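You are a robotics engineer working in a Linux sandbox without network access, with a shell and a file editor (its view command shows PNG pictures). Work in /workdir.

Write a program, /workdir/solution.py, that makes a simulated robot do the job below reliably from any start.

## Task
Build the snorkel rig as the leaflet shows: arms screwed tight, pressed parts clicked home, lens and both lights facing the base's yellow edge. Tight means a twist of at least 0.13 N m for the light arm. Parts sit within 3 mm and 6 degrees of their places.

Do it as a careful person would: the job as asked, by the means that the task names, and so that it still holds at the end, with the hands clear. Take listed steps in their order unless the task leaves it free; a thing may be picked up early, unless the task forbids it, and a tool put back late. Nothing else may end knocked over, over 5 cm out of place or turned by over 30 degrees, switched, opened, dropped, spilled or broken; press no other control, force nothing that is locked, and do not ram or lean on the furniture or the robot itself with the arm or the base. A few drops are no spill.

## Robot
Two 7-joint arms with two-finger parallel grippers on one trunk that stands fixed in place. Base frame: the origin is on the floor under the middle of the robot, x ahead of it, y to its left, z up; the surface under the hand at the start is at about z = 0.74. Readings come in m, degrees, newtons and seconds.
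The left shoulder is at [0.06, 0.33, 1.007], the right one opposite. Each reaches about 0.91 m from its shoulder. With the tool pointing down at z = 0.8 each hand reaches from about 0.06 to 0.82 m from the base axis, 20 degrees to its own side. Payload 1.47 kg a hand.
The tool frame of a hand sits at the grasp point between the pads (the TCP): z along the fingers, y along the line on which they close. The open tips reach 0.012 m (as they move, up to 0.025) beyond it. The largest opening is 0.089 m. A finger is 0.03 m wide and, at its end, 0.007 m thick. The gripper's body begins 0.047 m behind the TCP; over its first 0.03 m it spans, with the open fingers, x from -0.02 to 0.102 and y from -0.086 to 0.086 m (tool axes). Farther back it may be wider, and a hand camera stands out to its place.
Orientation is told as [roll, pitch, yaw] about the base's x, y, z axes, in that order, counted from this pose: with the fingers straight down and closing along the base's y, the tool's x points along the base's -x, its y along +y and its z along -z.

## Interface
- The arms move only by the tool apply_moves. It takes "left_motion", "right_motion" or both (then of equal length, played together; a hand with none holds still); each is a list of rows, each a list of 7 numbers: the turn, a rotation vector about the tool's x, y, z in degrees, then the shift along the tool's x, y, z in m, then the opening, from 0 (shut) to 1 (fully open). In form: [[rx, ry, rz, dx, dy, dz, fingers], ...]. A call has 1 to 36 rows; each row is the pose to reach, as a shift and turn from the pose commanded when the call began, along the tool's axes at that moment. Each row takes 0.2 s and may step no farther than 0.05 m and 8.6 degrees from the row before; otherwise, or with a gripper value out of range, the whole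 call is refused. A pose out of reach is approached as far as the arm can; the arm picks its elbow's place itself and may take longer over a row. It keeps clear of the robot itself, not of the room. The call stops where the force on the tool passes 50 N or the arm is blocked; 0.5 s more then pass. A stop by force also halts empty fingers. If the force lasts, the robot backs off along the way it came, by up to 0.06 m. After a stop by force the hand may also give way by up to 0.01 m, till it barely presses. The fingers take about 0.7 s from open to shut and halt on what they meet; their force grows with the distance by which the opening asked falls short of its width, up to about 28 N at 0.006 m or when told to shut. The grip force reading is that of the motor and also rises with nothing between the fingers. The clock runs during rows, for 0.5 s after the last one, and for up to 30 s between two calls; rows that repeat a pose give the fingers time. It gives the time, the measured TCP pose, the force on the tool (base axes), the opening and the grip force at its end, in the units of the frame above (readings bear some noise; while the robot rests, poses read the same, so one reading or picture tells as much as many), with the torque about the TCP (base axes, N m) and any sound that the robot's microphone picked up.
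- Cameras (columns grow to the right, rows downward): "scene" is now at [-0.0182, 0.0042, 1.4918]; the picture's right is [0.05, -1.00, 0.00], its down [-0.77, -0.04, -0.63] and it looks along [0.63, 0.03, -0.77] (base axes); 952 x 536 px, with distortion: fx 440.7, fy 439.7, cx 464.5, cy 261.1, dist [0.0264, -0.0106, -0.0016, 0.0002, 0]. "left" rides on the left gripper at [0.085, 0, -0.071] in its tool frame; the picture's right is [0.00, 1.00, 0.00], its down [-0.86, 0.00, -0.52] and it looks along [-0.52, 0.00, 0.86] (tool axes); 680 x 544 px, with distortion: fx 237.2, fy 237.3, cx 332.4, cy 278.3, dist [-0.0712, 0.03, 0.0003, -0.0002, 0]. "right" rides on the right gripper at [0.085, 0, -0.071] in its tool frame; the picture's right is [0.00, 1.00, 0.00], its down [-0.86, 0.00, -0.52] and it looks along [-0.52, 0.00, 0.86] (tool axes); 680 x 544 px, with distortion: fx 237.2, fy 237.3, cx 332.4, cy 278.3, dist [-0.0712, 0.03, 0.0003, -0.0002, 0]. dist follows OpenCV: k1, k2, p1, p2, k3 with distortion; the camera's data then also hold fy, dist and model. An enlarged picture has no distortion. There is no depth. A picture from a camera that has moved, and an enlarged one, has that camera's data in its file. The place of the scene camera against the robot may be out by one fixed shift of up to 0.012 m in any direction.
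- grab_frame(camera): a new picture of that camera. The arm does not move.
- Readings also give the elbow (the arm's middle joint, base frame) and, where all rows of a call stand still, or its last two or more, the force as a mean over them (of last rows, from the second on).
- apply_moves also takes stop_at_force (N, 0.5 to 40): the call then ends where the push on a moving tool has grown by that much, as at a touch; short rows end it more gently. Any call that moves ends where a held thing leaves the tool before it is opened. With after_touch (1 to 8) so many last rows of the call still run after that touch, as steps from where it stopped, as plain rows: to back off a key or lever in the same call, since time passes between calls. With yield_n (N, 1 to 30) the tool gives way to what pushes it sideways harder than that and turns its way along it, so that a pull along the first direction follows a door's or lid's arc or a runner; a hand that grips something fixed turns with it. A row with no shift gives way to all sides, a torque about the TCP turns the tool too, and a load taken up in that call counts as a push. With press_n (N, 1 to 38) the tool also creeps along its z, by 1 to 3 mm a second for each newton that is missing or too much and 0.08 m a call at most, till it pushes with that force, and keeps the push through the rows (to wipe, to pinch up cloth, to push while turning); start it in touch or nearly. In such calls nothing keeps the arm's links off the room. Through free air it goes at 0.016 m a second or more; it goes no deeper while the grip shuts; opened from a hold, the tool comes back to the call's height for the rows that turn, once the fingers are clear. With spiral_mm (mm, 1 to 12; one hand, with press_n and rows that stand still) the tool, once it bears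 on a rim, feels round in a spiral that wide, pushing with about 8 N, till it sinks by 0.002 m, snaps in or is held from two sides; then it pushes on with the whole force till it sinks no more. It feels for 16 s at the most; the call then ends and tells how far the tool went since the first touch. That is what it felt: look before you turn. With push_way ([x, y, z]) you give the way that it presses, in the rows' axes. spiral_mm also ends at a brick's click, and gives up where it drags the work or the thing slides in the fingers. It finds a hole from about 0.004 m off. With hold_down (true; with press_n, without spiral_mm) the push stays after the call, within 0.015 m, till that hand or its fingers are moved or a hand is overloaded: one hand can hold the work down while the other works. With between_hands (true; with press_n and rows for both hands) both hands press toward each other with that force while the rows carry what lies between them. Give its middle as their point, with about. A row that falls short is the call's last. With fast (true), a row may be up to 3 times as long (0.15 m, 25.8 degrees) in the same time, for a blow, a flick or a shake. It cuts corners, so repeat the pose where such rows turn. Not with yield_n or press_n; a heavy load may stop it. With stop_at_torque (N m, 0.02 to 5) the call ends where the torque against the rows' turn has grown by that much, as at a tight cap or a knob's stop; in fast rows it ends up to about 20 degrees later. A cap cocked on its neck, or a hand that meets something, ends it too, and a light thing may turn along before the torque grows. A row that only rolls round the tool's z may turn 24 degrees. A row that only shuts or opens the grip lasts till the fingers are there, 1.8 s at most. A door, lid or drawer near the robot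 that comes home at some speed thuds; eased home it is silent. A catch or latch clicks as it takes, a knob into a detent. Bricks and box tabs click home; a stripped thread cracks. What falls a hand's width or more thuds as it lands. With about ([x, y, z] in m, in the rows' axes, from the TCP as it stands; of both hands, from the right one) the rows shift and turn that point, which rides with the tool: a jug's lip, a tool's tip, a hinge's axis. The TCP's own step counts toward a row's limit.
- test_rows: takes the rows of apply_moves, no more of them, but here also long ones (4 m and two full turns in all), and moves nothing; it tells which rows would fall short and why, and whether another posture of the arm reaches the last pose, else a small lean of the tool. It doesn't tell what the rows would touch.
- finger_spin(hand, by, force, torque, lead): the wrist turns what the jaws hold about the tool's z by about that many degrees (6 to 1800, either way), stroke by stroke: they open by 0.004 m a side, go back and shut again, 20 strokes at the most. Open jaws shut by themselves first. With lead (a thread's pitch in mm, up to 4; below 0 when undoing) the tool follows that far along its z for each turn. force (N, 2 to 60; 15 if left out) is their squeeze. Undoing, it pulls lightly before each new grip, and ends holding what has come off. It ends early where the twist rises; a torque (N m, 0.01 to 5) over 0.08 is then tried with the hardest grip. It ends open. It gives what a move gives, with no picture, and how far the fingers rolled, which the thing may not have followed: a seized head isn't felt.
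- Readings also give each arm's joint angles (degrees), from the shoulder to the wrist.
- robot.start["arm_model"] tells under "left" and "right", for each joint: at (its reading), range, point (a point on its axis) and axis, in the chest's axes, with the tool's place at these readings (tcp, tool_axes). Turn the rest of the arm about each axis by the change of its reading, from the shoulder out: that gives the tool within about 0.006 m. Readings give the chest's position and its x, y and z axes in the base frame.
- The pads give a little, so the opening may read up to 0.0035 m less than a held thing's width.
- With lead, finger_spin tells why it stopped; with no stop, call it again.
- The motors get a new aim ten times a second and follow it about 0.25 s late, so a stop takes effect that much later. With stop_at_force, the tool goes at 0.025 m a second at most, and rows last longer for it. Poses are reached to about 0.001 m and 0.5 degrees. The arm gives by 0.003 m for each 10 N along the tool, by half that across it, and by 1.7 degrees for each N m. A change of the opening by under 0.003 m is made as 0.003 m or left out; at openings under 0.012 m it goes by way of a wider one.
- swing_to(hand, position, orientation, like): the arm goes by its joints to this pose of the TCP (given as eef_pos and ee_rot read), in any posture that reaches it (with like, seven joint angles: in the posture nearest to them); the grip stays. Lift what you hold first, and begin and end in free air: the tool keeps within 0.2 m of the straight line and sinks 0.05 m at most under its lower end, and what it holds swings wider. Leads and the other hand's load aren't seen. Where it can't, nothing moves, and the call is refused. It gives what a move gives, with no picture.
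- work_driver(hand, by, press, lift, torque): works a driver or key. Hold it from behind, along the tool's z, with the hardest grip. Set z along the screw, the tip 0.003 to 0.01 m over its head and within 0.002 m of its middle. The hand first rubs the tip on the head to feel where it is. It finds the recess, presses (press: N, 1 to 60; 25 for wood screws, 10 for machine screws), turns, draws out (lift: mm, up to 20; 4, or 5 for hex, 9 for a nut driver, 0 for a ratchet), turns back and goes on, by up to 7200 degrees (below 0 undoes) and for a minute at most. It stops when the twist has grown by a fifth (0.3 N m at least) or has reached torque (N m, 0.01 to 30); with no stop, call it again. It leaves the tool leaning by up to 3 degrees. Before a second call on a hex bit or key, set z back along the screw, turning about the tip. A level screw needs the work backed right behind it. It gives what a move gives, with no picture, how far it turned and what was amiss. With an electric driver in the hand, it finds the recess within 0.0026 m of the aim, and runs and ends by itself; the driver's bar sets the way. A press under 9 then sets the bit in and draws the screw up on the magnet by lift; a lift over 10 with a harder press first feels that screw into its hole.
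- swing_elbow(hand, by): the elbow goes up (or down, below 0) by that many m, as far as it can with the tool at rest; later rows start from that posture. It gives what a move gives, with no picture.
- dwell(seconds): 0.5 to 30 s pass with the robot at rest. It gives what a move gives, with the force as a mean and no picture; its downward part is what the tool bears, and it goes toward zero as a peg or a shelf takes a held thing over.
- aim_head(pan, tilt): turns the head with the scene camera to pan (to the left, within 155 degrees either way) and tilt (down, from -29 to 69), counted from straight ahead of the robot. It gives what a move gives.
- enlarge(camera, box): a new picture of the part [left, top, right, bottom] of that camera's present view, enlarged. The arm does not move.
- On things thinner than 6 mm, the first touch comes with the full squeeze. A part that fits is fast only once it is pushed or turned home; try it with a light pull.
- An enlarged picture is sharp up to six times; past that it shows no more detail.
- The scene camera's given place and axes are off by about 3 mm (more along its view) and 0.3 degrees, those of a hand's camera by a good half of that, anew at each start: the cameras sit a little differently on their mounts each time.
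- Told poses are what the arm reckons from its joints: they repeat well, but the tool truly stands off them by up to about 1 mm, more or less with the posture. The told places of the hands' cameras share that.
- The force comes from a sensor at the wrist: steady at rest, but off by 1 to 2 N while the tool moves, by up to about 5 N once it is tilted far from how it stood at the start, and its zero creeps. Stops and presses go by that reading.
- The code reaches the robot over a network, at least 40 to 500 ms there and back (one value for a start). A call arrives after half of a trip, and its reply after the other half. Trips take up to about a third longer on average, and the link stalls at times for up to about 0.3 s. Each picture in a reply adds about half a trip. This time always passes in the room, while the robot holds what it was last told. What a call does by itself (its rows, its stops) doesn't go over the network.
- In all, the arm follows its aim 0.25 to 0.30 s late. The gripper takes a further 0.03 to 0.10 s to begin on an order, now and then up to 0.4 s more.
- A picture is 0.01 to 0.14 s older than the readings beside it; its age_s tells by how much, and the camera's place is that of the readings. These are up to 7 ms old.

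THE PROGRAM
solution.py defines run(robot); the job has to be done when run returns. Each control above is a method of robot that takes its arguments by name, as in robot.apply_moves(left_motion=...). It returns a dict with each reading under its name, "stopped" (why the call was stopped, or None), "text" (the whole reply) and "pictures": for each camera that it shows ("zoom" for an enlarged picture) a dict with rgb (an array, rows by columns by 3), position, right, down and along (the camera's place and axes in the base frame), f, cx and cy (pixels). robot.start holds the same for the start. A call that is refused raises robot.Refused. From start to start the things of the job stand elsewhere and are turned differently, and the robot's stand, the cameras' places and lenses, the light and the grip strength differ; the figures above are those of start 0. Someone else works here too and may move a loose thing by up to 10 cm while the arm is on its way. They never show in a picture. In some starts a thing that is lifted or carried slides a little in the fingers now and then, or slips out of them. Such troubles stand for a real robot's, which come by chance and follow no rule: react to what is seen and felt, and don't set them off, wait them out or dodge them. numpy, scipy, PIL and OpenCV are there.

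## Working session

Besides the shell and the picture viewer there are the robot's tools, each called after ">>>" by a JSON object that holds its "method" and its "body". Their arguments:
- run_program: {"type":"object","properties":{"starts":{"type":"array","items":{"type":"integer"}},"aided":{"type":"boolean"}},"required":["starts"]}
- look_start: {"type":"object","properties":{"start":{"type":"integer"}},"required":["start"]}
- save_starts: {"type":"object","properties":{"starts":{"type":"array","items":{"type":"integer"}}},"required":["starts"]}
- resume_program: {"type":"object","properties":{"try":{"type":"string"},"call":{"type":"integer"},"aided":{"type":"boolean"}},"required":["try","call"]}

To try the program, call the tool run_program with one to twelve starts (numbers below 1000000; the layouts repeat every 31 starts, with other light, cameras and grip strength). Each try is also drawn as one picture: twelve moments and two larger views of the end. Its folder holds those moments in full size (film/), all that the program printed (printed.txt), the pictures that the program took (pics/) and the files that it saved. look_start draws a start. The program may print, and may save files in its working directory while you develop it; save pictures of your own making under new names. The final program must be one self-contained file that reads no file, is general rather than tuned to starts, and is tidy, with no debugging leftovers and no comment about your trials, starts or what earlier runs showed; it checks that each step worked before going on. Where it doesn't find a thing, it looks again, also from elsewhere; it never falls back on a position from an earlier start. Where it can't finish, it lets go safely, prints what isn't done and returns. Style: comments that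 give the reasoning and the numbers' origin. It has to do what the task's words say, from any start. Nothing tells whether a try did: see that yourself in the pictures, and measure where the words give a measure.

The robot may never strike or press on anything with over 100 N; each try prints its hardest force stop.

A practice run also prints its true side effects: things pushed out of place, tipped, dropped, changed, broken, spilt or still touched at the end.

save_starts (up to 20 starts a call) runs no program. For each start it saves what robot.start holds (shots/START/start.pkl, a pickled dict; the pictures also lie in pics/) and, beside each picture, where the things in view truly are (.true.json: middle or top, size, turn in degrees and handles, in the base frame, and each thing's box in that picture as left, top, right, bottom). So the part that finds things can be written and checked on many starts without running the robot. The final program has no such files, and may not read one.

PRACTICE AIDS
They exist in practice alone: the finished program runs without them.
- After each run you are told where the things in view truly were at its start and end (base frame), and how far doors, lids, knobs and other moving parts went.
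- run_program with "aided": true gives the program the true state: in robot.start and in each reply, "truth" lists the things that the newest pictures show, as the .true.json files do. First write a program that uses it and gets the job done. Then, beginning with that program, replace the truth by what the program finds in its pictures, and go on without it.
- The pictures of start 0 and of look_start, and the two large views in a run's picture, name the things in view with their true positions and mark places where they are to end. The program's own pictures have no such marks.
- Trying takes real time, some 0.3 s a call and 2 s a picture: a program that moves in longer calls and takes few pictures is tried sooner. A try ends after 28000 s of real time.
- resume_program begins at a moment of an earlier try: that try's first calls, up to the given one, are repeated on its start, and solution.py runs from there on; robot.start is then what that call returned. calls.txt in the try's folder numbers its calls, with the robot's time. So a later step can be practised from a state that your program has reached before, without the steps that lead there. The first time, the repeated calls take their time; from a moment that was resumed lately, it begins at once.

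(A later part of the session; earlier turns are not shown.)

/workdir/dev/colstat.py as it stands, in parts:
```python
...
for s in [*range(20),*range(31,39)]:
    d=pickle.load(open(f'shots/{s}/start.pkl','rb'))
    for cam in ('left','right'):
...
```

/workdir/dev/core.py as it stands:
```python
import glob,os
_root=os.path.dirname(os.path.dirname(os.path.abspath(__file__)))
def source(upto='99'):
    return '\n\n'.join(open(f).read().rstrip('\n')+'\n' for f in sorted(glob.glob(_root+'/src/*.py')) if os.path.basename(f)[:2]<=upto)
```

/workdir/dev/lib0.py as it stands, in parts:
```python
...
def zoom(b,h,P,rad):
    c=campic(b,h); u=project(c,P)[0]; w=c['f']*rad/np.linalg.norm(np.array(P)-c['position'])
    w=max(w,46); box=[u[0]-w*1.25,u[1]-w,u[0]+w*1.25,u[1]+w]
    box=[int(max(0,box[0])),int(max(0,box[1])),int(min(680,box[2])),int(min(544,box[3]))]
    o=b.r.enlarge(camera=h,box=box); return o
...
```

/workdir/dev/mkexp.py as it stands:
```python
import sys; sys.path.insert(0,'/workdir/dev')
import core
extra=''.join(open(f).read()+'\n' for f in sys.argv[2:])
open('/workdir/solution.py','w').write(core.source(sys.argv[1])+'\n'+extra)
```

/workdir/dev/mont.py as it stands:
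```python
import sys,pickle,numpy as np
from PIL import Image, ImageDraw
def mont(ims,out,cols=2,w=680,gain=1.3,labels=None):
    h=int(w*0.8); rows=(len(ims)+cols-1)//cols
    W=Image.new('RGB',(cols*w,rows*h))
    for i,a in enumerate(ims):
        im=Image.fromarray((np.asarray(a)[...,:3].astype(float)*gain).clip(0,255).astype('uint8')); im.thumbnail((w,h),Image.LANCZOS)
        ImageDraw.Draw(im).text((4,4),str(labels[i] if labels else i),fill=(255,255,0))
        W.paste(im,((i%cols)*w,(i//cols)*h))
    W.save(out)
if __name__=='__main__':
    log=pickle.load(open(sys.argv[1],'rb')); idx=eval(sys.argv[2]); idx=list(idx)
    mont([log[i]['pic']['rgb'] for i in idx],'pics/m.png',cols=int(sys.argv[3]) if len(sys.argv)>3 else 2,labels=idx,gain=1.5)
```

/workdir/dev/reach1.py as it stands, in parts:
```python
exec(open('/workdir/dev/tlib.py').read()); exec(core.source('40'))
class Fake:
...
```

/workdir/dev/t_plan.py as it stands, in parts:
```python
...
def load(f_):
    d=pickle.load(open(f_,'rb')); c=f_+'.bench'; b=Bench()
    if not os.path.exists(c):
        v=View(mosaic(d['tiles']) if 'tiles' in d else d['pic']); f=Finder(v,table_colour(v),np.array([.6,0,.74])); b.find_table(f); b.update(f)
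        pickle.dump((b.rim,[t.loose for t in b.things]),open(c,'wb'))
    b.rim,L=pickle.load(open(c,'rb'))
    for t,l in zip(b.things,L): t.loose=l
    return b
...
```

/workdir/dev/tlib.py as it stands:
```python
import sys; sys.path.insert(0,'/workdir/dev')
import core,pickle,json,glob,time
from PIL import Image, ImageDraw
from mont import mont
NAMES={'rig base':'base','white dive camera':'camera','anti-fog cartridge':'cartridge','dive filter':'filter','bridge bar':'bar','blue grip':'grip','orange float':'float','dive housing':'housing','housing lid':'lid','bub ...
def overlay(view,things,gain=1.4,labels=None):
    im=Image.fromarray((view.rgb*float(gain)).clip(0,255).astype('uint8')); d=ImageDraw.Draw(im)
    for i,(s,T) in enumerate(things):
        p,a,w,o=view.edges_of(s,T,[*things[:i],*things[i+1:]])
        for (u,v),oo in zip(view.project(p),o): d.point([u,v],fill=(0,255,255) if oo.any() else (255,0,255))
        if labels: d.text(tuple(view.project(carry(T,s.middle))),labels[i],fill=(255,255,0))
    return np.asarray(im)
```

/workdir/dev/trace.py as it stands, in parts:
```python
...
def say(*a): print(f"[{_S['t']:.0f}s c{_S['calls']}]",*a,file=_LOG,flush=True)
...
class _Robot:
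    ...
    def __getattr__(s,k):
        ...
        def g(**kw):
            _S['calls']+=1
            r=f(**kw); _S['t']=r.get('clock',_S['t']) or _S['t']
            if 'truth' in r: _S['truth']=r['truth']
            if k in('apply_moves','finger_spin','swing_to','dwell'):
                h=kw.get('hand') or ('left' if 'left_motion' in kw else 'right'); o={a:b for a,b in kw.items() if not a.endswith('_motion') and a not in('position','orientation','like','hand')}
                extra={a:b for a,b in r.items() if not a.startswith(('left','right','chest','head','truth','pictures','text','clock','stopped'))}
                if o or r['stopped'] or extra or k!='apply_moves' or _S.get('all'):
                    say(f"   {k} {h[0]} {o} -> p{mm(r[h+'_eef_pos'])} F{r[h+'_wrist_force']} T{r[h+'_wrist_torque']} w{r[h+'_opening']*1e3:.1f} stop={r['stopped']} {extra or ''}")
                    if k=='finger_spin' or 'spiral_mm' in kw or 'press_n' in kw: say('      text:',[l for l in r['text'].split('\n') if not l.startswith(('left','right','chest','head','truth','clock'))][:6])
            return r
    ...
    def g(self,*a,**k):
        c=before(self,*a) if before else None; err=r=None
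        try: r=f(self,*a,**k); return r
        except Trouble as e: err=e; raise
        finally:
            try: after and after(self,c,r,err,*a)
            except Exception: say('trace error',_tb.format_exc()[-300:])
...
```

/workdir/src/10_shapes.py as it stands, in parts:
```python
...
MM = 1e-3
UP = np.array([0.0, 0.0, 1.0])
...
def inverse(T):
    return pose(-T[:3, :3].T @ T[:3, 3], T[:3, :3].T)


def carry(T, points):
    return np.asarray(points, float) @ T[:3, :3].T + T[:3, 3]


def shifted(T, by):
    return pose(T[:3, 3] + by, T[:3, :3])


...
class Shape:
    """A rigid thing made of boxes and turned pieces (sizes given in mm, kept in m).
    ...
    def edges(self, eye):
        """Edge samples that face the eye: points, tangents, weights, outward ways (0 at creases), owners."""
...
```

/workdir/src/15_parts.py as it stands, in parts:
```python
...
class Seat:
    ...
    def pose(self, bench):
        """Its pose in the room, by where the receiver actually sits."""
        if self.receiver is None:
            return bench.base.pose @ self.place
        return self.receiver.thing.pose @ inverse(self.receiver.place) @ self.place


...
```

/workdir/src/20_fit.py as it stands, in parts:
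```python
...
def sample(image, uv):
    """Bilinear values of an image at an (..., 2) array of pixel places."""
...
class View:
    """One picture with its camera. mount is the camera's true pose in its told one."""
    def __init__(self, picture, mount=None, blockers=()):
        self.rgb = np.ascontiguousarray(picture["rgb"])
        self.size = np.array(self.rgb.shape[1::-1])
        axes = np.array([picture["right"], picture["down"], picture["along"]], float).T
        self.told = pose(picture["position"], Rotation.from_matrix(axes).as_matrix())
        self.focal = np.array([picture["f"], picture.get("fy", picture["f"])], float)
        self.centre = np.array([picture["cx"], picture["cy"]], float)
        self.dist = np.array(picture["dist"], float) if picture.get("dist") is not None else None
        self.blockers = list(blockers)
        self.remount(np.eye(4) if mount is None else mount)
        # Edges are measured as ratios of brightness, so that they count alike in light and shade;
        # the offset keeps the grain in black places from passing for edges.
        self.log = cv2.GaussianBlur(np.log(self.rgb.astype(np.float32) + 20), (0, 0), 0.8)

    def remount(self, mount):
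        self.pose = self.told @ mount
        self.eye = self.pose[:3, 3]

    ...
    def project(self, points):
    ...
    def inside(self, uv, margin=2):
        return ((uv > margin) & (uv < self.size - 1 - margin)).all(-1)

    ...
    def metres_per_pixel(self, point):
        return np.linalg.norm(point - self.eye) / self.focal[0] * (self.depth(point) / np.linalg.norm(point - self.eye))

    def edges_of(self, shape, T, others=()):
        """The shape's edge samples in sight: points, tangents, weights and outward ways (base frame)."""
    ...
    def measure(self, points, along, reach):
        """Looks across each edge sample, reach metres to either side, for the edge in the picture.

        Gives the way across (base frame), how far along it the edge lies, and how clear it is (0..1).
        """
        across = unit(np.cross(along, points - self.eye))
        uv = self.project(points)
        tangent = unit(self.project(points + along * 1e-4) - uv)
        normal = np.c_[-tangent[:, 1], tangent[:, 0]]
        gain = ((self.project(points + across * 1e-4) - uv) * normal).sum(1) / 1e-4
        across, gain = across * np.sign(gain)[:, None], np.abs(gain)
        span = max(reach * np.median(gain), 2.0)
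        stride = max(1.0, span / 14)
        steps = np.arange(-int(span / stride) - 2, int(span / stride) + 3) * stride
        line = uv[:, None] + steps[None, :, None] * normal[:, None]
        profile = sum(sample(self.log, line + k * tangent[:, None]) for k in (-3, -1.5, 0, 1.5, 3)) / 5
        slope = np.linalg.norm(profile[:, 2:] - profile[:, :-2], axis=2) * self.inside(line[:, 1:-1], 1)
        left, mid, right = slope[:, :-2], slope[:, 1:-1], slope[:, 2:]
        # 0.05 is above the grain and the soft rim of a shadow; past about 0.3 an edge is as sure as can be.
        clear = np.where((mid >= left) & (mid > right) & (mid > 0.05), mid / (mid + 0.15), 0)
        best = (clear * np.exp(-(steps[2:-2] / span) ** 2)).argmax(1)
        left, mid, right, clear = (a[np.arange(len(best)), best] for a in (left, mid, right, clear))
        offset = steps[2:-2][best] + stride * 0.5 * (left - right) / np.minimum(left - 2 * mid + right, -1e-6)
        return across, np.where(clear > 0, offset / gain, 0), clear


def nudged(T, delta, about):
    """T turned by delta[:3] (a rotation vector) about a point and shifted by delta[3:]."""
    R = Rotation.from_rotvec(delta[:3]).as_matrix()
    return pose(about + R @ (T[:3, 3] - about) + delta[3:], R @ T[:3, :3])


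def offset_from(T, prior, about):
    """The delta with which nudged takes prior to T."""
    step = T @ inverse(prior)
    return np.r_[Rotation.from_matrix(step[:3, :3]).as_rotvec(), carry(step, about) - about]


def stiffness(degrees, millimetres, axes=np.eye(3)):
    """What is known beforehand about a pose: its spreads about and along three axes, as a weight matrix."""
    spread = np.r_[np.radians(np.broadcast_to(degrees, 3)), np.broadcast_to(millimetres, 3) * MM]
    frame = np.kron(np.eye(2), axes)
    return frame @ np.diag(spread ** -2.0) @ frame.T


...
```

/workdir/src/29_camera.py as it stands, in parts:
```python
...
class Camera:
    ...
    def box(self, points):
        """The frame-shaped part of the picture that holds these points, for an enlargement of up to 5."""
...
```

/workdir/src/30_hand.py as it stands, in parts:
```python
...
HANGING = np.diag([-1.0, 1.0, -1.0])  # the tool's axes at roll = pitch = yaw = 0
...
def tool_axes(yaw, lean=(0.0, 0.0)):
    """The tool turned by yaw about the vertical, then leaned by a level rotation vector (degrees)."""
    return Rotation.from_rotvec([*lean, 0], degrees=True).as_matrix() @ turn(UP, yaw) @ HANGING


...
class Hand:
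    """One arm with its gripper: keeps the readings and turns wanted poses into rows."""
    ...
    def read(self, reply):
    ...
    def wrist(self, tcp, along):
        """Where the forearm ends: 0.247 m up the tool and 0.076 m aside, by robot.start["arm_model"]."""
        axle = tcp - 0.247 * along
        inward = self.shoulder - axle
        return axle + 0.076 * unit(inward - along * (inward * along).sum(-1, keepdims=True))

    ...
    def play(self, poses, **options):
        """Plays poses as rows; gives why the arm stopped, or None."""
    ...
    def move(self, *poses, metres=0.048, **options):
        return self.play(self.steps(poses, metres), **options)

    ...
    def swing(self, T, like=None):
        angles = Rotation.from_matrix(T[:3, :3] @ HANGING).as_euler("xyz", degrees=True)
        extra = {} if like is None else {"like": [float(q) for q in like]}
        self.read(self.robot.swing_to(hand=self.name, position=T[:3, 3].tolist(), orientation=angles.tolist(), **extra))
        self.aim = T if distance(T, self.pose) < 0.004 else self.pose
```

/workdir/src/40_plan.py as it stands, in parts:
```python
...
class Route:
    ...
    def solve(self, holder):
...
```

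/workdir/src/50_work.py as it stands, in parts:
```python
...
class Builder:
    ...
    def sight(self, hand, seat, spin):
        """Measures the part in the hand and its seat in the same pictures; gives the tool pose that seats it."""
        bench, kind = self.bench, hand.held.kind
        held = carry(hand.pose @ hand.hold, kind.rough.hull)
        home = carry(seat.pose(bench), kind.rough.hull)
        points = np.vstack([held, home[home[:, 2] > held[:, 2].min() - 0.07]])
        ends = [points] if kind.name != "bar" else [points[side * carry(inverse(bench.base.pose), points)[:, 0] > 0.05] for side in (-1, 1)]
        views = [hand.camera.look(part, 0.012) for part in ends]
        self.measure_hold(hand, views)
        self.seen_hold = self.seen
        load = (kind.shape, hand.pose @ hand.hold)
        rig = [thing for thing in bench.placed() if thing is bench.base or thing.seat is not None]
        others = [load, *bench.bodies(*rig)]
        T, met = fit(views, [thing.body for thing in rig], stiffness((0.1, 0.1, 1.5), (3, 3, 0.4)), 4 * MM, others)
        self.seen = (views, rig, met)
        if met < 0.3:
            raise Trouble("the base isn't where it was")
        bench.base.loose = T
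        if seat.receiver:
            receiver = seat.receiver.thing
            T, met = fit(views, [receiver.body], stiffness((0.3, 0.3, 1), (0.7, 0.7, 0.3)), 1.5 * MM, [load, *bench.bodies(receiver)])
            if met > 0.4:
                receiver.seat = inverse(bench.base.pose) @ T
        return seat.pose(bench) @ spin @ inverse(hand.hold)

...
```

View /workdir/pics/m.png

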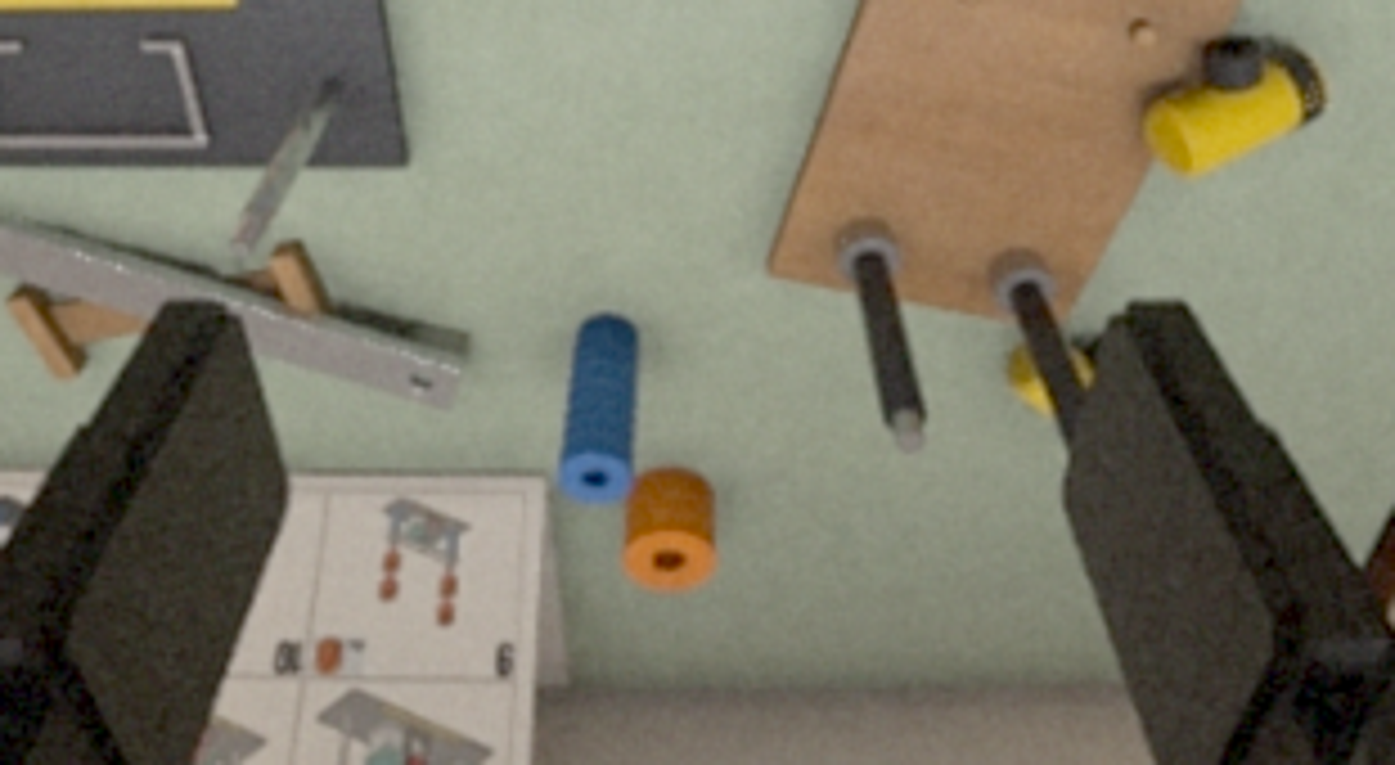

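```bash
cd /workdir && python3 - <<'E'
exec(open('/workdir/dev/tlib.py').read()); exec(core.source('40'))
np.set_printoptions(suppress=True,precision=2,linewidth=200)
def edge(im,a,b):
    t=np.linspace(0,1,61)[:,None]; P=np.array(a)*(1-t)+np.array(b)*t; v=sample(im.astype(np.float32).mean(2),P)
    m=(v[:8].mean()+v[-8:].mean())/2; i=np.argmax((v[1:]-m)*(v[:-1]-m)<0); return (P[i]+(P[i+1]-P[i])*(m-v[i])/(v[i+1]-v[i]))
acc=[]
for s in list(range(14))+[31,32]:
    d=pickle.load(open(f'shots/{s}/start.pkl','rb')); o=[]
    for h in('left','right'):
        p=d['pictures'][h]; im=p['rgb']; v=View(p); T=pose(d[h+'_eef_pos'],Rotation.from_euler('xyz',d[h+'_ee_rot'],degrees=True).as_matrix()@HANGING); M=inverse(T)@v.told
        o+=[edge(im,(225,311),(225,322))[1],edge(im,(437,311),(437,322))[1],edge(im,(232,340),(246,340))[0],edge(im,(414,340),(428,340))[0],*(M[:3,3]*1e3)]
    print(s,np.array(o))
E
```

```text
0 [317.42 317.84 242.84 414.96  84.1    0.5  -70.9  320.82 320.62 235.18 426.22  84.1   -0.8  -71.7 ]
1 [316.77 316.28 239.13 414.37  84.5    0.85 -70.8  316.64 317.41 239.49 426.64  83.98  -0.3  -71.65]
2 [317.03 317.5  243.02 423.58  84.8   -1.2  -70.8  316.85 317.77 238.5  425.59  86.2   -0.95 -71.7 ]
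3 [317.51 317.61 242.39 423.41  84.82  -1.5  -70.75 315.39 315.18 237.27 423.41  86.3   -1.5  -72.  ]
4 [316.31 314.36 244.47 423.69  85.    -0.7  -70.6  316.14 316.22 241.54 424.    85.9   -0.4  -71.6 ]
5 [316.65 315.13 242.4  420.11  84.1   -0.02 -70.7  318.4  318.83 241.12 423.74  84.2   -0.95 -71.7 ]
6 [313.62 313.34 243.12 425.    84.3   -0.55 -70.6  320.29 320.39 235.14 424.62  84.9   -1.5  -71.6 ]
7 [316.89 313.07 240.08 422.06  84.6    0.9  -70.7  315.33 317.56 240.93 415.76  83.42  -0.15 -71.35]
8 [317.83 318.59 237.48 426.7   85.35   1.2  -70.7  315.11 315.13 237.78 421.35  84.     0.9  -72.  ]
9 [319.12 318.87 236.51 423.56  84.6    0.87 -70.8  315.11 315.75 244.71 425.85  83.9    0.13 -71.3 ]
10 [319.9  319.93 234.77 421.26  84.3    1.28 -70.5  316.54 316.81 242.42 422.02  83.27   0.   -72.15]
11 [314.79 315.37 242.63 422.15  85.2    0.75 -70.6  320.91 320.54 244.87 422.89  84.3    0.75 -71.4 ]
12 [316.24 316.04 234.93 424.78  84.5    0.4  -70.8  317.63 317.86 240.97 424.95  84.1   -0.45 -71.6 ]
13 [316.11 316.03 245.16 419.38  85.5    0.62 -70.6  312.63 312.57 241.39 422.8   84.2    0.85 -71.6 ]
31 [318.22 314.93 233.93 420.45  85.72   0.   -70.65 316.26 316.4  242.01 421.44  85.4    1.5  -71.5 ]
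32 [313.53 321.16 241.31 415.92  86.    -0.8  -70.5  316.95 316.74 243.07 426.68  86.07   1.1  -71.85]
```

```bash
cd /workdir && grep -n "inspect grip\|inspect cartridge" runs/010_start1/log.txt | head -4 | cut -c1-60; python3 - <<'E'
from PIL import Image; import numpy as np,glob
f=sorted(glob.glob('/workdir/runs/010_start4/pics/*zoom.png')); print([x[-12:-9] for x in f][:200])
a=np.asarray(Image.open([x for x in f if x[-12:-9] in('276','277','278')][0]))
Image.fromarray(((a/255.)**.5*255).astype('uint8')).resize((1360,1088),Image.BICUBIC).save('/workdir/pics/m.png')
E
```

```text
5:[38s c11] inspect grip l [430.7  84.4 738.2]y0.0l0.4 d[-3.
7:[41s c13] inspect grip l [430.   87.  738.3]y0.3l0.7 d[-0.
9:[45s c15] inspect grip l [428.2  86.1 737.8]y0.4l0.2 d[-1.
11:[48s c17] inspect grip l [427.8  83.8 738.2]y0.5l0.7 d[-0
['006', '007', '008', '009', '012', '015', '017', '022', '025', '027', '030', '034', '037', '038', '039', '040', '044', '048', '056', '059', '061', '067', '073', '085', '089', '092', '100', '103', '105', '112', '113', '114', '115', '119', '122', '130', '132', '137', '143', '146', '158', '162', '165', '173', '175', '181', '186', '191', '201', '205', '208', '215', '219', '220', '221', '222', '225', '228', '235', '237', '242', '247', '251', '262', '266', '269', '276', '278', '284', '289', '294', '306', '310', '313', '321', '323', '328', '333', '339', '350', '355', '358', '365', '367', '372', '378', '383', '394', '398', '401', '405', '407', '415', '418', '423', '425', '426', '431', '432', '437', '438', '444', '445', '456', '460', '466', '467', '468', '469', '472', '477', '478', '479', '480', '483', '488', '489', '490', '491', '495', '500', '501', '502', '503']
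```

View /workdir/pics/m.png

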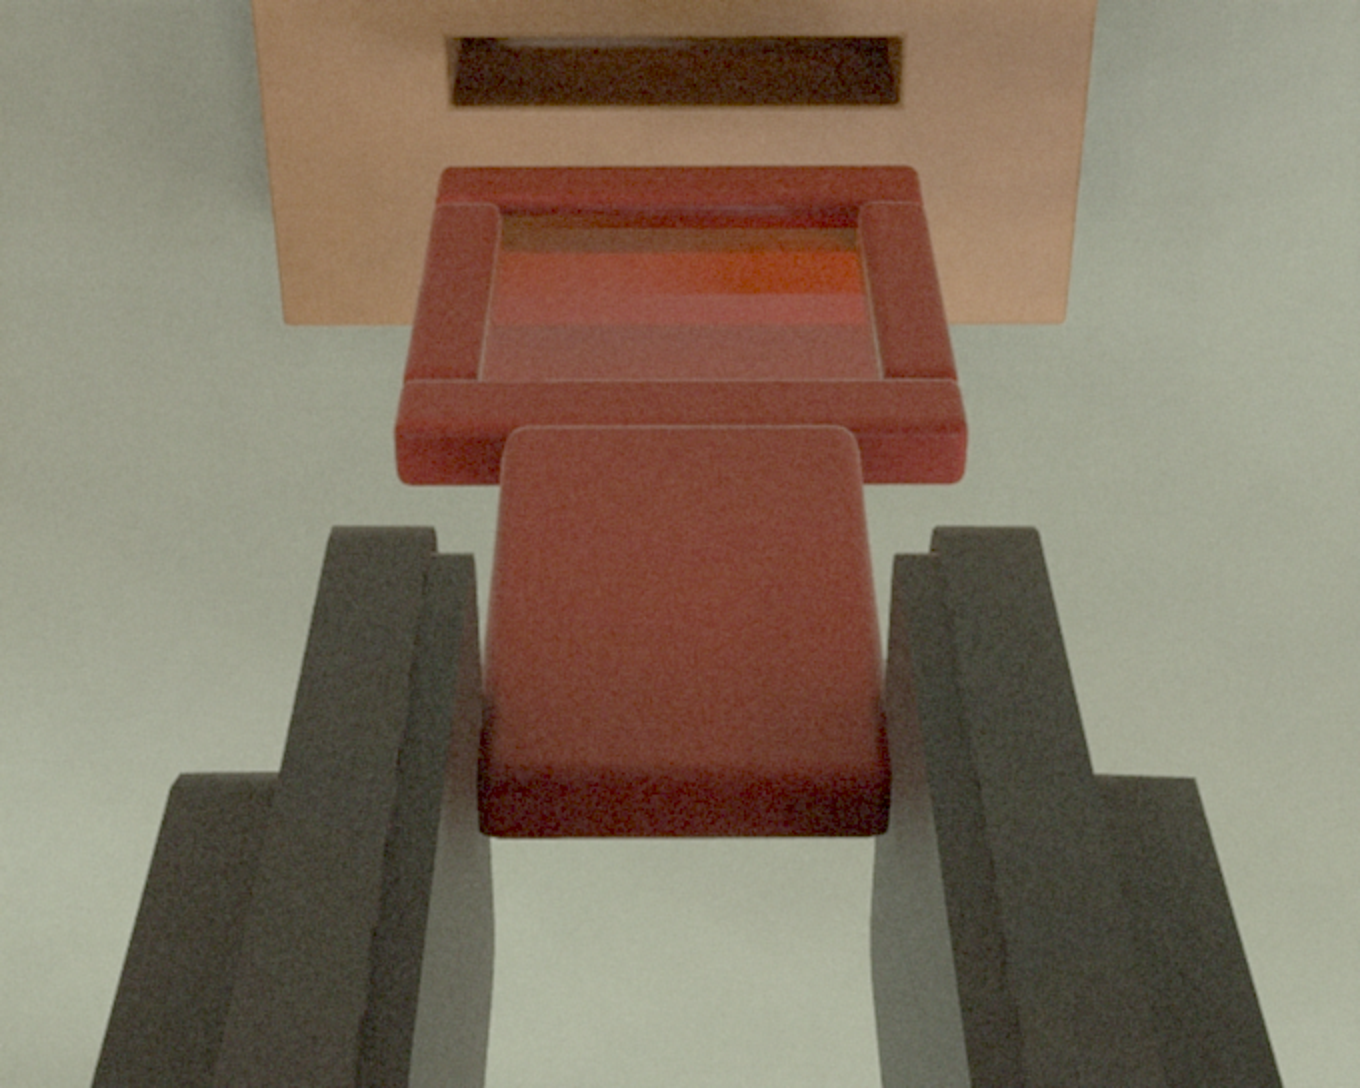

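```bash
cd /workdir && cat dev/bundle.py dev/fit2.py; python3 - <<'E'
import pickle
log=pickle.load(open('/workdir/runs/006_start1/log.pkl','rb'))
print(len(log),[ (k,type(v).__name__) for k,v in log[0].items()])
print([(i,l.get('tag')) for i,l in enumerate(log)])
E
```

```text
from scipy.spatial import cKDTree
from PIL import Image, ImageDraw
def overlay(view,things,gain=1.5,up=1):
    im=Image.fromarray((view.rgb*float(gain)).clip(0,255).astype('uint8')).resize(tuple(view.size*up),Image.BICUBIC); d=ImageDraw.Draw(im)
    for i,(s,T) in enumerate(things):
        p,a,w,o=view.edges_of(s,T,[*things[:i],*things[i+1:]])
        for (u,v),oo in zip((view.project(p)+.5)*up-.5,o):
            d.ellipse([u-1,v-1,u+1,v+1],fill=(0,255,255) if oo.any() else (255,0,255))
    return np.asarray(im)
def bundle(obs,objs,params,mounts,reaches,fixed=(),psig=1.5,fk=0.25,verbose=True,P00=None):
    """obs: list of (view,cam,objname); objs: name->dict(model,T,known)"""
    pn=[(m,k) for m in sorted(set(o['model'] for o in objs.values())) for k in params[m] if (m,k) not in fixed and (m,'*') not in fixed]
    P00=P00 or {m:dict(p) for m,p in params.items()}
    on=list(objs); cn=list(mounts); N=len(pn)+6*len(on)+6*len(cn)+3*len(obs)
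    oo=len(pn); co=oo+6*len(on); vo=co+6*len(cn)
    for o in objs.values(): o.setdefault('prior',o['T'].copy())
    shift=np.zeros((len(obs),3))
    for reach in reaches:
        shapes={m:mk(m,params[m]) for m in set(o['model'] for o in objs.values())}
        pert={(m,k):mk(m,{**params[m],k:params[m][k]+0.01}) for m,k in pn}
        Js,ms,ws=[],[],[]; stats=[]
        for vi,(v,cam,name) in enumerate(obs):
            v.remount(mounts[cam]); v.pose[:3,3]+=shift[vi]; o=objs[name]; s=shapes[o['model']]; T=o['T']
            p,a,w,_=v.edges_of(s,T,o.get('others',()))
            if len(p)<6: continue
            ac,miss,clear=v.measure(p,a,reach*MM)
            J=np.zeros((len(p),N)); eye=carry(inverse(T),v.eye)
            e0=s.edges(eye)[0]; idx=cKDTree(e0).query(carry(inverse(T),p))[1]
            for j,(m,k) in enumerate(pn):
                if m!=o['model']: continue
                e1=pert[m,k].edges(eye)[0]
                d=(e1[idx] if len(e1)==len(e0) else e1[cKDTree(e1).query(e0[idx])[1]])-e0[idx]
                dd=((d@T[:3,:3].T)*ac).sum(1)/0.01; J[:,j]=np.where(np.abs(dd)<5e-3,dd,0)
            ab=carry(o['prior'],s.middle); i=oo+6*on.index(name); J[:,i:i+6]=np.c_[np.cross(p-ab,ac),ac]
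            i=co+6*cn.index(cam); J[:,i:i+6]=-np.c_[np.cross(p-v.eye,ac)@v.pose[:3,:3],ac@v.pose[:3,:3]]
            J[:,vo+3*vi:vo+3*vi+3]=-ac
            Js.append(J); ms.append(miss); ws.append(w*clear*min(1,100/w.sum())/max(0.1e-3,0.4*v.metres_per_pixel(p.mean(0)))**2)
            stats.append(round(float(np.average((clear>0)*np.exp(-(miss/0.35e-3)**2),weights=w)),2))
        J,miss,w0=np.vstack(Js),np.concatenate(ms),np.concatenate(ws)
        K=np.zeros((N,N)); drift=np.zeros(N)
        for j,(m,k) in enumerate(pn): K[j,j]=1/psig**2; drift[j]=params[m][k]-P00[m][k]
        for i,n in enumerate(on):
            o=objs[n]; i=oo+6*i; K[i:i+6,i:i+6]=o['known']; drift[i:i+6]=offset_from(o['T'],o['prior'],carry(o['prior'],shapes[o['model']].middle))
        for i,c in enumerate(cn):
            i=co+6*i; K[i:i+6,i:i+6]=stiffness(0.2,2) if c!='scene' else stiffness(0.4,8); drift[i:i+6]=offset_from(mounts[c],np.eye(4),np.zeros(3))
        K[vo:,vo:]=np.eye(N-vo)/(fk*1e-3)**2; drift[vo:]=shift.ravel()
        d=np.zeros(N)
        for _ in range(4):
            w=w0/(1+((miss-J@d)/(0.35*reach*MM))**2)**2
            Hh=J.T@(J*w[:,None])+K; d=np.linalg.solve(Hh,J.T@(w*miss)-K@drift)
        for j,(m,k) in enumerate(pn): params[m][k]=float(params[m][k]+np.clip(d[j],-reach,reach))
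        for m,k in pn:
            if k in('b','cb','hb','pb','c','tc','pc','nc','sc','ci'): params[m][k]=max(params[m][k],0.05)
        for i,n in enumerate(on):
            o=objs[n]; o['T']=nudged(o['T'],d[oo+6*i:oo+6*i+6],carry(o['prior'],shapes[o['model']].middle))
        for i,c in enumerate(cn): mounts[c]=mounts[c]@nudged(np.eye(4),d[co+6*i:co+6*i+6],np.zeros(3))
        shift+=d[vo:].reshape(-1,3)
    for vi,(v,cam,name) in enumerate(obs): v.remount(mounts[cam]); v.pose[:3,3]+=shift[vi]
    if verbose:
        sd=np.sqrt(np.diag(np.linalg.inv(Hh)))
        print('met',stats)
        for m in sorted(set(m for m,k in pn)): print(m,' '.join(f"{k}={params[m][k]:.2f}{'?' if sd[j]>0.3 else ''}" for j,(mm,k) in enumerate(pn) if mm==m))
        for c in cn: x=offset_from(mounts[c],np.eye(4),np.zeros(3)); print(c,np.degrees(x[:3]).round(2),(x[3:]*1e3).round(2))
        for n,o in objs.items(): print(n,o['T'][:3,3].round(4),round(yaw_of(o['T']),2),round(lean_of(o['T']),2),end=' | ')
        print('\nshift rms',(shift.std(0)*1e3).round(2))
import sys; sys.path.insert(0,'/workdir/dev')
import core,pickle,copy
exec(core.source('20')); exec(open('dev/pmodels.py').read()); exec(open('dev/bundle.py').read())
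from mont import mont
log=pickle.load(open('runs/006_start1/log.pkl','rb'))
flat=stiffness([0.01,0.01,3],[3,3,0.02]); free=stiffness(8,4)
params=copy.deepcopy(P0)
# light: search the orientation
vs=[View(log[i]['pic']) for i in (27,28,29,30)]
s=mk('light',params['light']); best=[]
for pitch in (-89,89):
  for yaw in (109,109+180,19,199):
    for el in (-16,0,16):
        R=turn(UP,yaw)@turn([1,0,0],el)@turn([0,1,0],pitch)
        T=pose(np.array([0.544,0.379,0.765])-R@s.middle,R)
        T,met=fit(vs,[(s,T)],free,5*MM); best.append((met,pitch,yaw,el,T))
best.sort(key=lambda b:-b[0]); print([b[:4] for b in best[:5]])
objs=dict(light=dict(model='light',T=best[0][4],known=free),
 arm=dict(model='arm',T=upright(0.638,0.313,0.752,0),known=flat),
 grip=dict(model='grip',T=upright(0.429,0.085,0.74,0),known=flat))
obs=[(View(l['pic']),l['hand'],l['name']) for l in log if l['name'] in objs]
print([(l['name'],l['hand']) for l in log[26:]])
mounts={'left':np.eye(4)}
bundle(obs,objs,params,mounts,[4,3,2,1.5,1],fixed=[(m,'*') for m in P0])
bundle(obs,objs,params,mounts,[3,3,2,2,1.5,1.5,1,1,0.7,0.7,0.5,0.5,0.4,0.4],fixed=[('arm','ph'),('grip','h'),('light','z'),('light','yb')])
ims=[overlay(v,[(mk(objs[n]['model'],params[objs[n]['model']]),objs[n]['T'])]) for v,c,n in obs]
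pickle.dump((params,mounts,objs),open('dev/fit2.pkl','wb'))
mont(ims,'pics/m.png',cols=4,w=500,gain=1)
34 [('name', 'str'), ('hand', 'str'), ('pic', 'dict'), ('pos', 'list'), ('rot', 'list'), ('q', 'list'), ('truth', 'list')]
[(0, None), (1, None), (2, None), (3, None), (4, None), (5, None), (6, None), (7, None), (8, None), (9, None), (10, None), (11, None), (12, None), (13, None), (14, None), (15, None), (16, None), (17, None), (18, None), (19, None), (20, None), (21, None), (22, None), (23, None), (24, None), (25, None), (26, None), (27, None), (28, None), (29, None), (30, None), (31, None), (32, None), (33, None)]
```

```bash
cd /workdir && cat > dev/bund2.py <<'E'
# generic bundle: obs=(view, shift_sigma_mm, [(objname)]) ; objs: name->dict(model,T,known,about?) ; MODELS: name->(params dict, builder(s,p))
from types import SimpleNamespace as NS
def mk(m,p): return Shape(lambda s:MODELS[m][1](s,NS(**p)),MODELS[m][2] if len(MODELS[m])>2 else 2.0)
def bundle(obs,objs,params,reaches,fixed=(),psig=1.0,verbose=True):
    pn=[(m,k) for m in sorted(set(o['model'] for o in objs.values())) for k in params[m] if (m,k) not in fixed and (m,'*') not in fixed]
    P00={m:dict(p) for m,p in params.items()}; on=list(objs); oo=len(pn); vo=oo+6*len(on); N=vo+6*len(obs)
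    for o in objs.values(): o.setdefault('prior',o['T'].copy())
    base=[ob['view'].pose.copy() for ob in obs]; mounts=[np.eye(4) for _ in obs]
    def place(i): v=obs[i]['view']; v.pose=base[i]@mounts[i]; v.eye=v.pose[:3,3]; return v
    for reach in reaches:
        shapes={m:mk(m,params[m]) for m in set(o['model'] for o in objs.values())}
        pert={(m,k):mk(m,{**params[m],k:params[m][k]+0.01}) for m,k in pn}
        rows=[]; stats=[]
        for vi,ob in enumerate(obs):
            v=place(vi)
            for name in ob['objs']:
                o=objs[name]; s=shapes[o['model']]; T=o['T']
                p,a,w,_=v.edges_of(s,T,[*ob.get('others',()),*[(shapes[objs[n]['model']],objs[n]['T']) for n in ob['objs'] if n!=name]])
                if len(p)<6: continue
                ac,miss,clear=v.measure(p,a,reach*MM); eye=carry(inverse(T),v.eye)
                e0=s.edges(eye)[0]; idx=cKDTree(e0).query(carry(inverse(T),p))[1]; cols=[]; J=[]
                for j,(m,k) in enumerate(pn):
                    if m!=o['model']: continue
                    e1=pert[m,k].edges(eye)[0]
                    d=(e1[idx] if len(e1)==len(e0) else e1[cKDTree(e1).query(e0[idx])[1]])-e0[idx]
                    dd=((d@T[:3,:3].T)*ac).sum(1)/0.01; cols.append(j); J.append(np.where(np.abs(dd)<5e-3,dd,0))
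                ab=carry(o['prior'],s.middle); i=oo+6*on.index(name); cols+=range(i,i+6); J+=list(np.c_[np.cross(p-ab,ac),ac].T)
                cols+=range(vo+6*vi,vo+6*vi+6); J+=list(-np.c_[np.cross(p-v.eye,ac)@v.pose[:3,:3],ac@v.pose[:3,:3]].T)
                rows.append((np.array(cols),np.array(J).T,miss,w*clear*min(1,100/w.sum())/max(0.1e-3,0.4*v.metres_per_pixel(p.mean(0)))**2))
                stats.append(round(float(np.average((clear>0)*np.exp(-(miss/0.35e-3)**2),weights=w)),2))
        K=np.zeros((N,N)); drift=np.zeros(N)
        for j,(m,k) in enumerate(pn): K[j,j]=1/psig**2; drift[j]=params[m][k]-P00[m][k]
        for i,n in enumerate(on):
            o=objs[n]; i=oo+6*i; K[i:i+6,i:i+6]=o['known']; drift[i:i+6]=offset_from(o['T'],o['prior'],carry(o['prior'],shapes[o['model']].middle))
        for i,ob in enumerate(obs):
            j=vo+6*i; K[j:j+6,j:j+6]=ob['known']; drift[j:j+6]=offset_from(mounts[i],np.eye(4),np.zeros(3))
        d=np.zeros(N)
        for _ in range(4):
            H=K.copy(); g=-K@drift
            for c,J,miss,w0 in rows:
                w=w0/(1+((miss-J@d[c])/(0.35*reach*MM))**2)**2; H[np.ix_(c,c)]+=J.T@(J*w[:,None]); g[c]+=J.T@(w*miss)
            d=np.linalg.solve(H,g)
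        for j,(m,k) in enumerate(pn):
            params[m][k]=float(params[m][k]+np.clip(d[j],-reach,reach))
            if k.endswith('b') or k.endswith('c'): params[m][k]=max(params[m][k],0.05)
        for i,n in enumerate(on):
            o=objs[n]; o['T']=nudged(o['T'],d[oo+6*i:oo+6*i+6],carry(o['prior'],shapes[o['model']].middle))
        for i in range(len(obs)): mounts[i]=mounts[i]@nudged(np.eye(4),d[vo+6*i:vo+6*i+6],np.zeros(3))
    for i in range(len(obs)): place(i)
    sd=np.sqrt(np.diag(np.linalg.inv(H))); M=np.array([offset_from(m,np.eye(4),np.zeros(3)) for m in mounts]); M[:,:3]=np.degrees(M[:,:3]); M[:,3:]*=1e3
    if verbose:
        print('met',np.percentile(stats,[0,25,50,75,100]))
        for m in sorted(set(m for m,k in pn)): print(m,' '.join(f"{k}={params[m][k]:.2f}{'?' if sd[j]>0.25 else ''}" for j,(mm,k) in enumerate(pn) if mm==m))
        print('view moves mean',M.mean(0).round(2),'sd',M.std(0).round(2))
    return M
E
cat > dev/fitfinger.py <<'E'
exec(open('/workdir/dev/tlib.py').read()); exec(core.source('40')); exec(open('dev/bund2.py').read())
np.set_printoptions(suppress=True,linewidth=200)
def finger(s,p):
    for side in(-1,1):
        h=44.45
        s.box((-p.px,p.px),(side*(h+p.py),side*(h+2.2)),(-24,p.pz),None,p.pb)
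        s.box((-p.bx,p.bx),(side*(h+p.by0),side*(h+p.by)),(-27,p.bz),None,p.bb)
        s.box((-p.rx,p.rx),(side*(h+6),side*(h+p.ry)),(-27,p.rz),None,0.3)
MODELS={'f':(dict(px=14,py=0,pz=10.5,pb=.3,bx=15,by0=2,by=7,bz=12,bb=.5,rx=8,ry=13,rz=4),finger,1.0)}
params={m:dict(v[0]) for m,v in MODELS.items()}; obs=[]
for s in list(range(20))+list(range(31,39)):
    d=pickle.load(open(f'shots/{s}/start.pkl','rb'))
    for h in('left','right'):
        v=View(d['pictures'][h]); T=pose(d[h+'_eef_pos'],Rotation.from_euler('xyz',d[h+'_ee_rot'],degrees=True).as_matrix()@HANGING)
        v.told=inverse(T)@v.told; v.remount(np.eye(4)); obs.append(dict(view=v,objs=['f'],known=stiffness(.17,1.3)))
objs=dict(f=dict(model='f',T=np.eye(4),known=stiffness(1e-3,1e-3)))
bundle(obs,objs,params,[4,3,2,1.5],fixed=[('f','*')])
M=bundle(obs,objs,params,[2,2,1.5,1.5,1,1,.8,.8],fixed=[('f','bx'),('f','rx'),('f','pb'),('f','bb')])
ims=[]
for ob in obs[:4]:
    v=ob['view']; im=Image.fromarray(((v.rgb/255.)**.6*255).astype('uint8')).resize(tuple(v.size*3),Image.BICUBIC); d=ImageDraw.Draw(im)
    p,a,w,o=v.edges_of(mk('f',params['f']),np.eye(4))
    for (x,y),oo in zip((v.project(p)+.5)*3-.5,o): d.point([x,y],fill=(0,255,255) if oo.any() else (255,0,255))
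    ims.append(im.crop((380,880,1620,1420)))
W=Image.new('RGB',(1240,1080)); W.paste(ims[0],(0,0)); W.paste(ims[3],(0,540)); W.save('pics/m.png')
E
python3 dev/fitfinger.py
```

```text
met [0.27 0.38 0.42 0.44 0.5 ]
view moves mean [0.14 0.   0.04 0.26 0.85 0.87] sd [0.05 0.14 0.23 1.07 1.08 1.46]
met [0.36   0.5875 0.62   0.64   0.69  ]
f px=14.31 py=-0.77 pz=10.02 by0=1.15 by=7.26 bz=9.57 ry=12.50 rz=4.00?
view moves mean [ 0.01  0.05  0.   -0.13  0.44  0.71] sd [0.06 0.09 0.13 0.31 0.33 0.59]
```

View /workdir/pics/m.png

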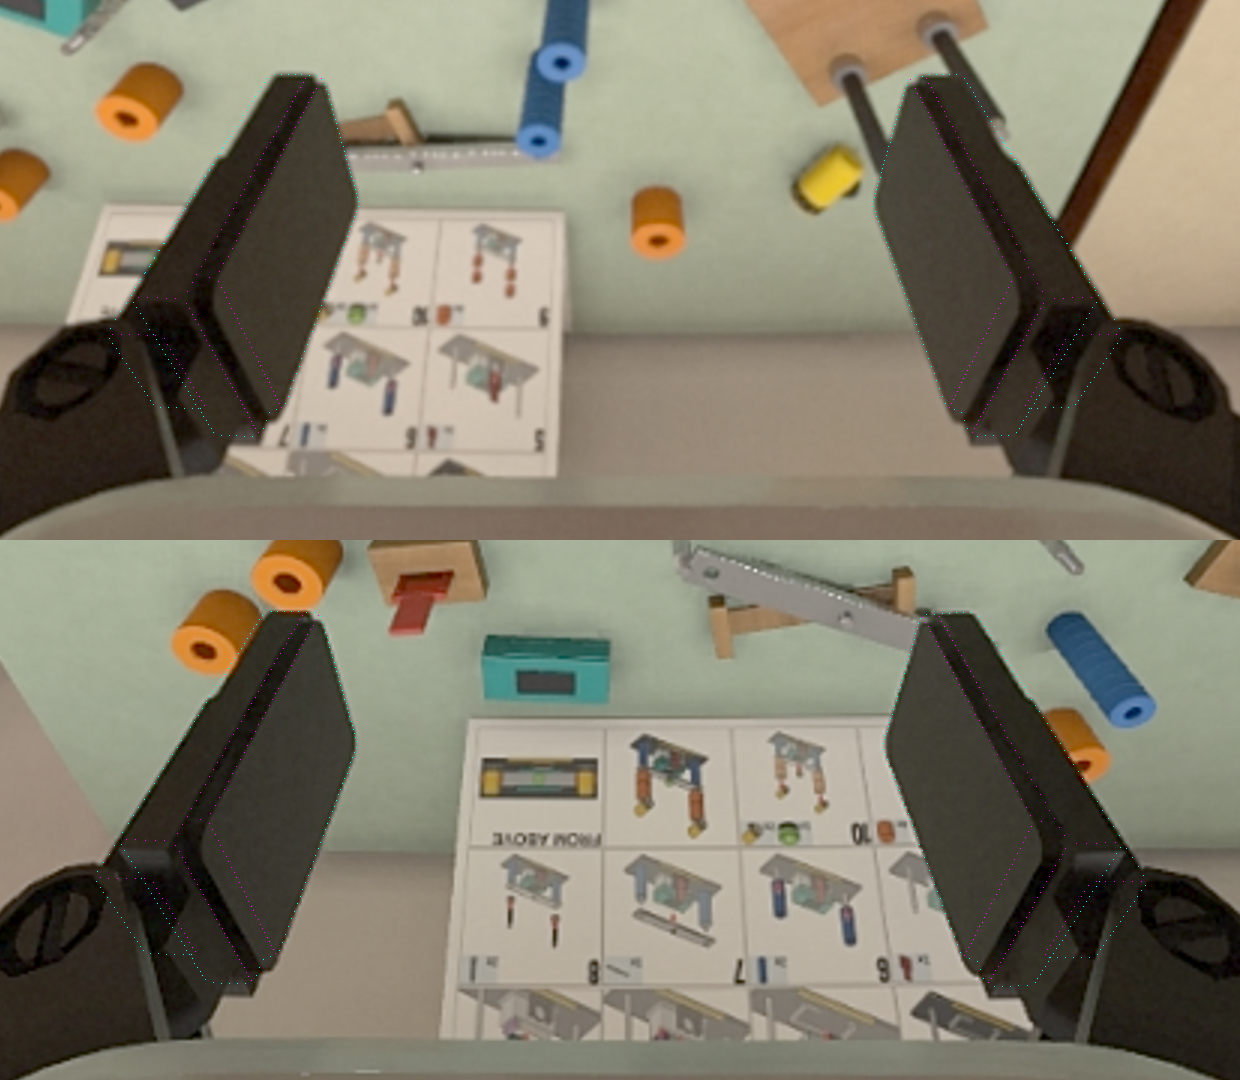

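```bash
cd /workdir && python3 - <<'E'
s=open('dev/fitfinger.py').read()
s=s.replace("""bundle(obs,objs,params,[4,3,2,1.5],fixed=[('f','*')])
M=bundle(obs,objs,params,[2,2,1.5,1.5,1,1,.8,.8],fixed=[('f','bx'),('f','rx'),('f','pb'),('f','bb')])""",
"""for it in range(3):
    for ob in obs: ob['view'].remount(np.eye(4))
    M=bundle(obs,objs,params,[3,2.5,2,1.5,1.5,1,1,.8,.8],fixed=[('f','bx'),('f','rx'),('f','pb'),('f','bb'),('f','rz'),('f','by0')],psig=3)
print(np.corrcoef(M.T).round(2))""")
s=s.replace("px=14,py=0,pz=10.5,pb=.3,bx=15,by0=2,by=7,bz=12","px=14,py=-0.3,pz=10,pb=.3,bx=15,by0=2,by=7.3,bz=11").replace("(-24,p.pz)","(-16,p.pz)").replace("(-27,p.bz)","(-16,p.bz)").replace("(-27,p.rz)","(-16,p.rz)")
open('dev/fitfinger.py','w').write(s)
E
python3 dev/fitfinger.py
```

```text
met [0.21 0.51 0.54 0.57 0.65]
f px=14.49 py=-0.37 pz=10.23 by=7.04 bz=9.90 ry=13.03
view moves mean [0.   0.03 0.02 0.22 0.71 0.85] sd [0.04 0.06 0.12 0.87 1.11 1.83]
met [0.29  0.505 0.54  0.57  0.62 ]
f px=14.49 py=-0.37 pz=10.24 by=7.04 bz=9.89 ry=13.03
view moves mean [0.   0.03 0.02 0.25 0.68 0.74] sd [0.04 0.06 0.12 0.95 1.06 1.68]
met [0.29  0.505 0.54  0.57  0.62 ]
f px=14.49 py=-0.37 pz=10.26 by=7.04 bz=9.91 ry=13.03
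view moves mean [0.   0.03 0.02 0.24 0.67 0.75] sd [0.03 0.06 0.12 0.96 1.06 1.69]
[[ 1.   -0.15 -0.22  0.48 -0.66  0.3 ]
 [-0.15  1.    0.64  0.27  0.11 -0.06]
 [-0.22  0.64  1.   -0.17  0.28  0.11]
 [ 0.48  0.27 -0.17  1.   -0.33  0.27]
 [-0.66  0.11  0.28 -0.33  1.    0.32]
 [ 0.3  -0.06  0.11  0.27  0.32  1.  ]]
```

```bash
cd /workdir && python3 - <<'E'
p='src/20_fit.py'; s=open(p).read()
old=s[s.index("        # Edges are measured as ratios"):s.index("    def remount")]
s=s.replace(old,"        self.smooth = cv2.GaussianBlur(self.rgb.astype(np.float32), (0, 0), 0.8)\n\n")
old=s[s.index("        profile = sum(sample(self.log"):s.index("        best = (clear * np.exp")]
s=s.replace(old,'''        profile = sum(sample(self.smooth, line + k * tangent[:, None]) for k in (-3, -1.5, 0, 1.5, 3)) / 5
        change = (profile[:, 2:] - profile[:, :-2]) * self.inside(line[:, 1:-1], 1)[..., None]
        slope = np.linalg.norm(change, axis=2)
        left, mid, right = slope[:, :-2], slope[:, 1:-1], slope[:, 2:]
        # Contrast is a ratio, so that edges count alike in light and shade; the 20 keeps the grain in black
        # places from passing for edges. 0.05 is above the grain and the soft rim of a shadow.
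        contrast = np.linalg.norm(change[:, 1:-1] / (profile[:, 2:-2] + 20), axis=2)
        clear = np.where((mid >= left) & (mid > right) & (contrast > 0.05), contrast / (contrast + 0.15), 0)
''')
open(p,'w').write(s)
E
python3 dev/fitfinger.py | head -9 | tail -3
```

```text
met [0.29 0.52 0.54 0.57 0.65]
f px=14.54 py=-0.45 pz=10.25 by=7.14 bz=10.02 ry=13.14
view moves mean [0.   0.03 0.02 0.26 0.7  0.81] sd [0.04 0.06 0.12 0.95 1.12 1.78]
```

```bash
cd /workdir && cat > dev/exp3.py <<'E'
def run(robot):
    np.set_printoptions(suppress=True,linewidth=200,precision=1)
    L=open('log.txt','w'); say=lambda *a:print(*a,file=L,flush=True)
    hands=[Hand(robot,n) for n in('left','right')]
    for h in hands: h.swing(h.home,(0,-25,-35,135,-15,90,0))
    h=hands[1]; rng=np.random.default_rng(0)
    for P,yaw in (((.55,-.05,.97),90),((.42,-.3,.95),-150),((.66,-.1,.97),-100)):
        T0=pose(P,tool_axes(yaw)); h.move(T0)
        for mode in ('down8','down8slow','down3','guard'):
          out=[]
          for k in range(3):
            T=shifted(T0,np.r_[rng.uniform(-.01,.01,2),0]); A=T; e=[]
            for it in range(3):
                d=.003 if mode=='down3' else .008
                up=shifted(A,d*UP)
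                if mode=='down8': h.play([up,up,A])
                elif mode=='down8slow': h.play([up,up]+[shifted(A,z*UP) for z in(.006,.004,.002,0)])
                elif mode=='down3': h.play([up,up,A])
                else: h.play([up]); h.play([shifted(A,.004*UP),A],stop_at_force=5)
                m=(h.pose[:3,3]-T[:3,3]); e.append(m*1e3); A=shifted(A,-m*(1,1,0))
            out.append(str(np.array(e).ravel()))
          say(P,mode,' '.join(out))
    h.move(pose((.5,-.33,.95),tool_axes(180)))
    for lean in (0,30):
      for z in (.80,1.0):
        for x in np.arange(.6,1.0,.004):
            T=pose((x,-.33,z),tool_axes(180,(0,-lean))); st=np.linalg.norm(h.wrist(T[:3,3],T[:3,2])-h.shoulder)
            if st<.63: continue
            t=robot.test_rows(right_motion=h.rows([T]))['text']
            say(lean,z,round(x,3),round(st,4),t[:150].replace('\n',' '))
            if st>.652: break
E
python3 dev/mkexp.py 40 dev/exp3.py
```

```text
(no output)
```

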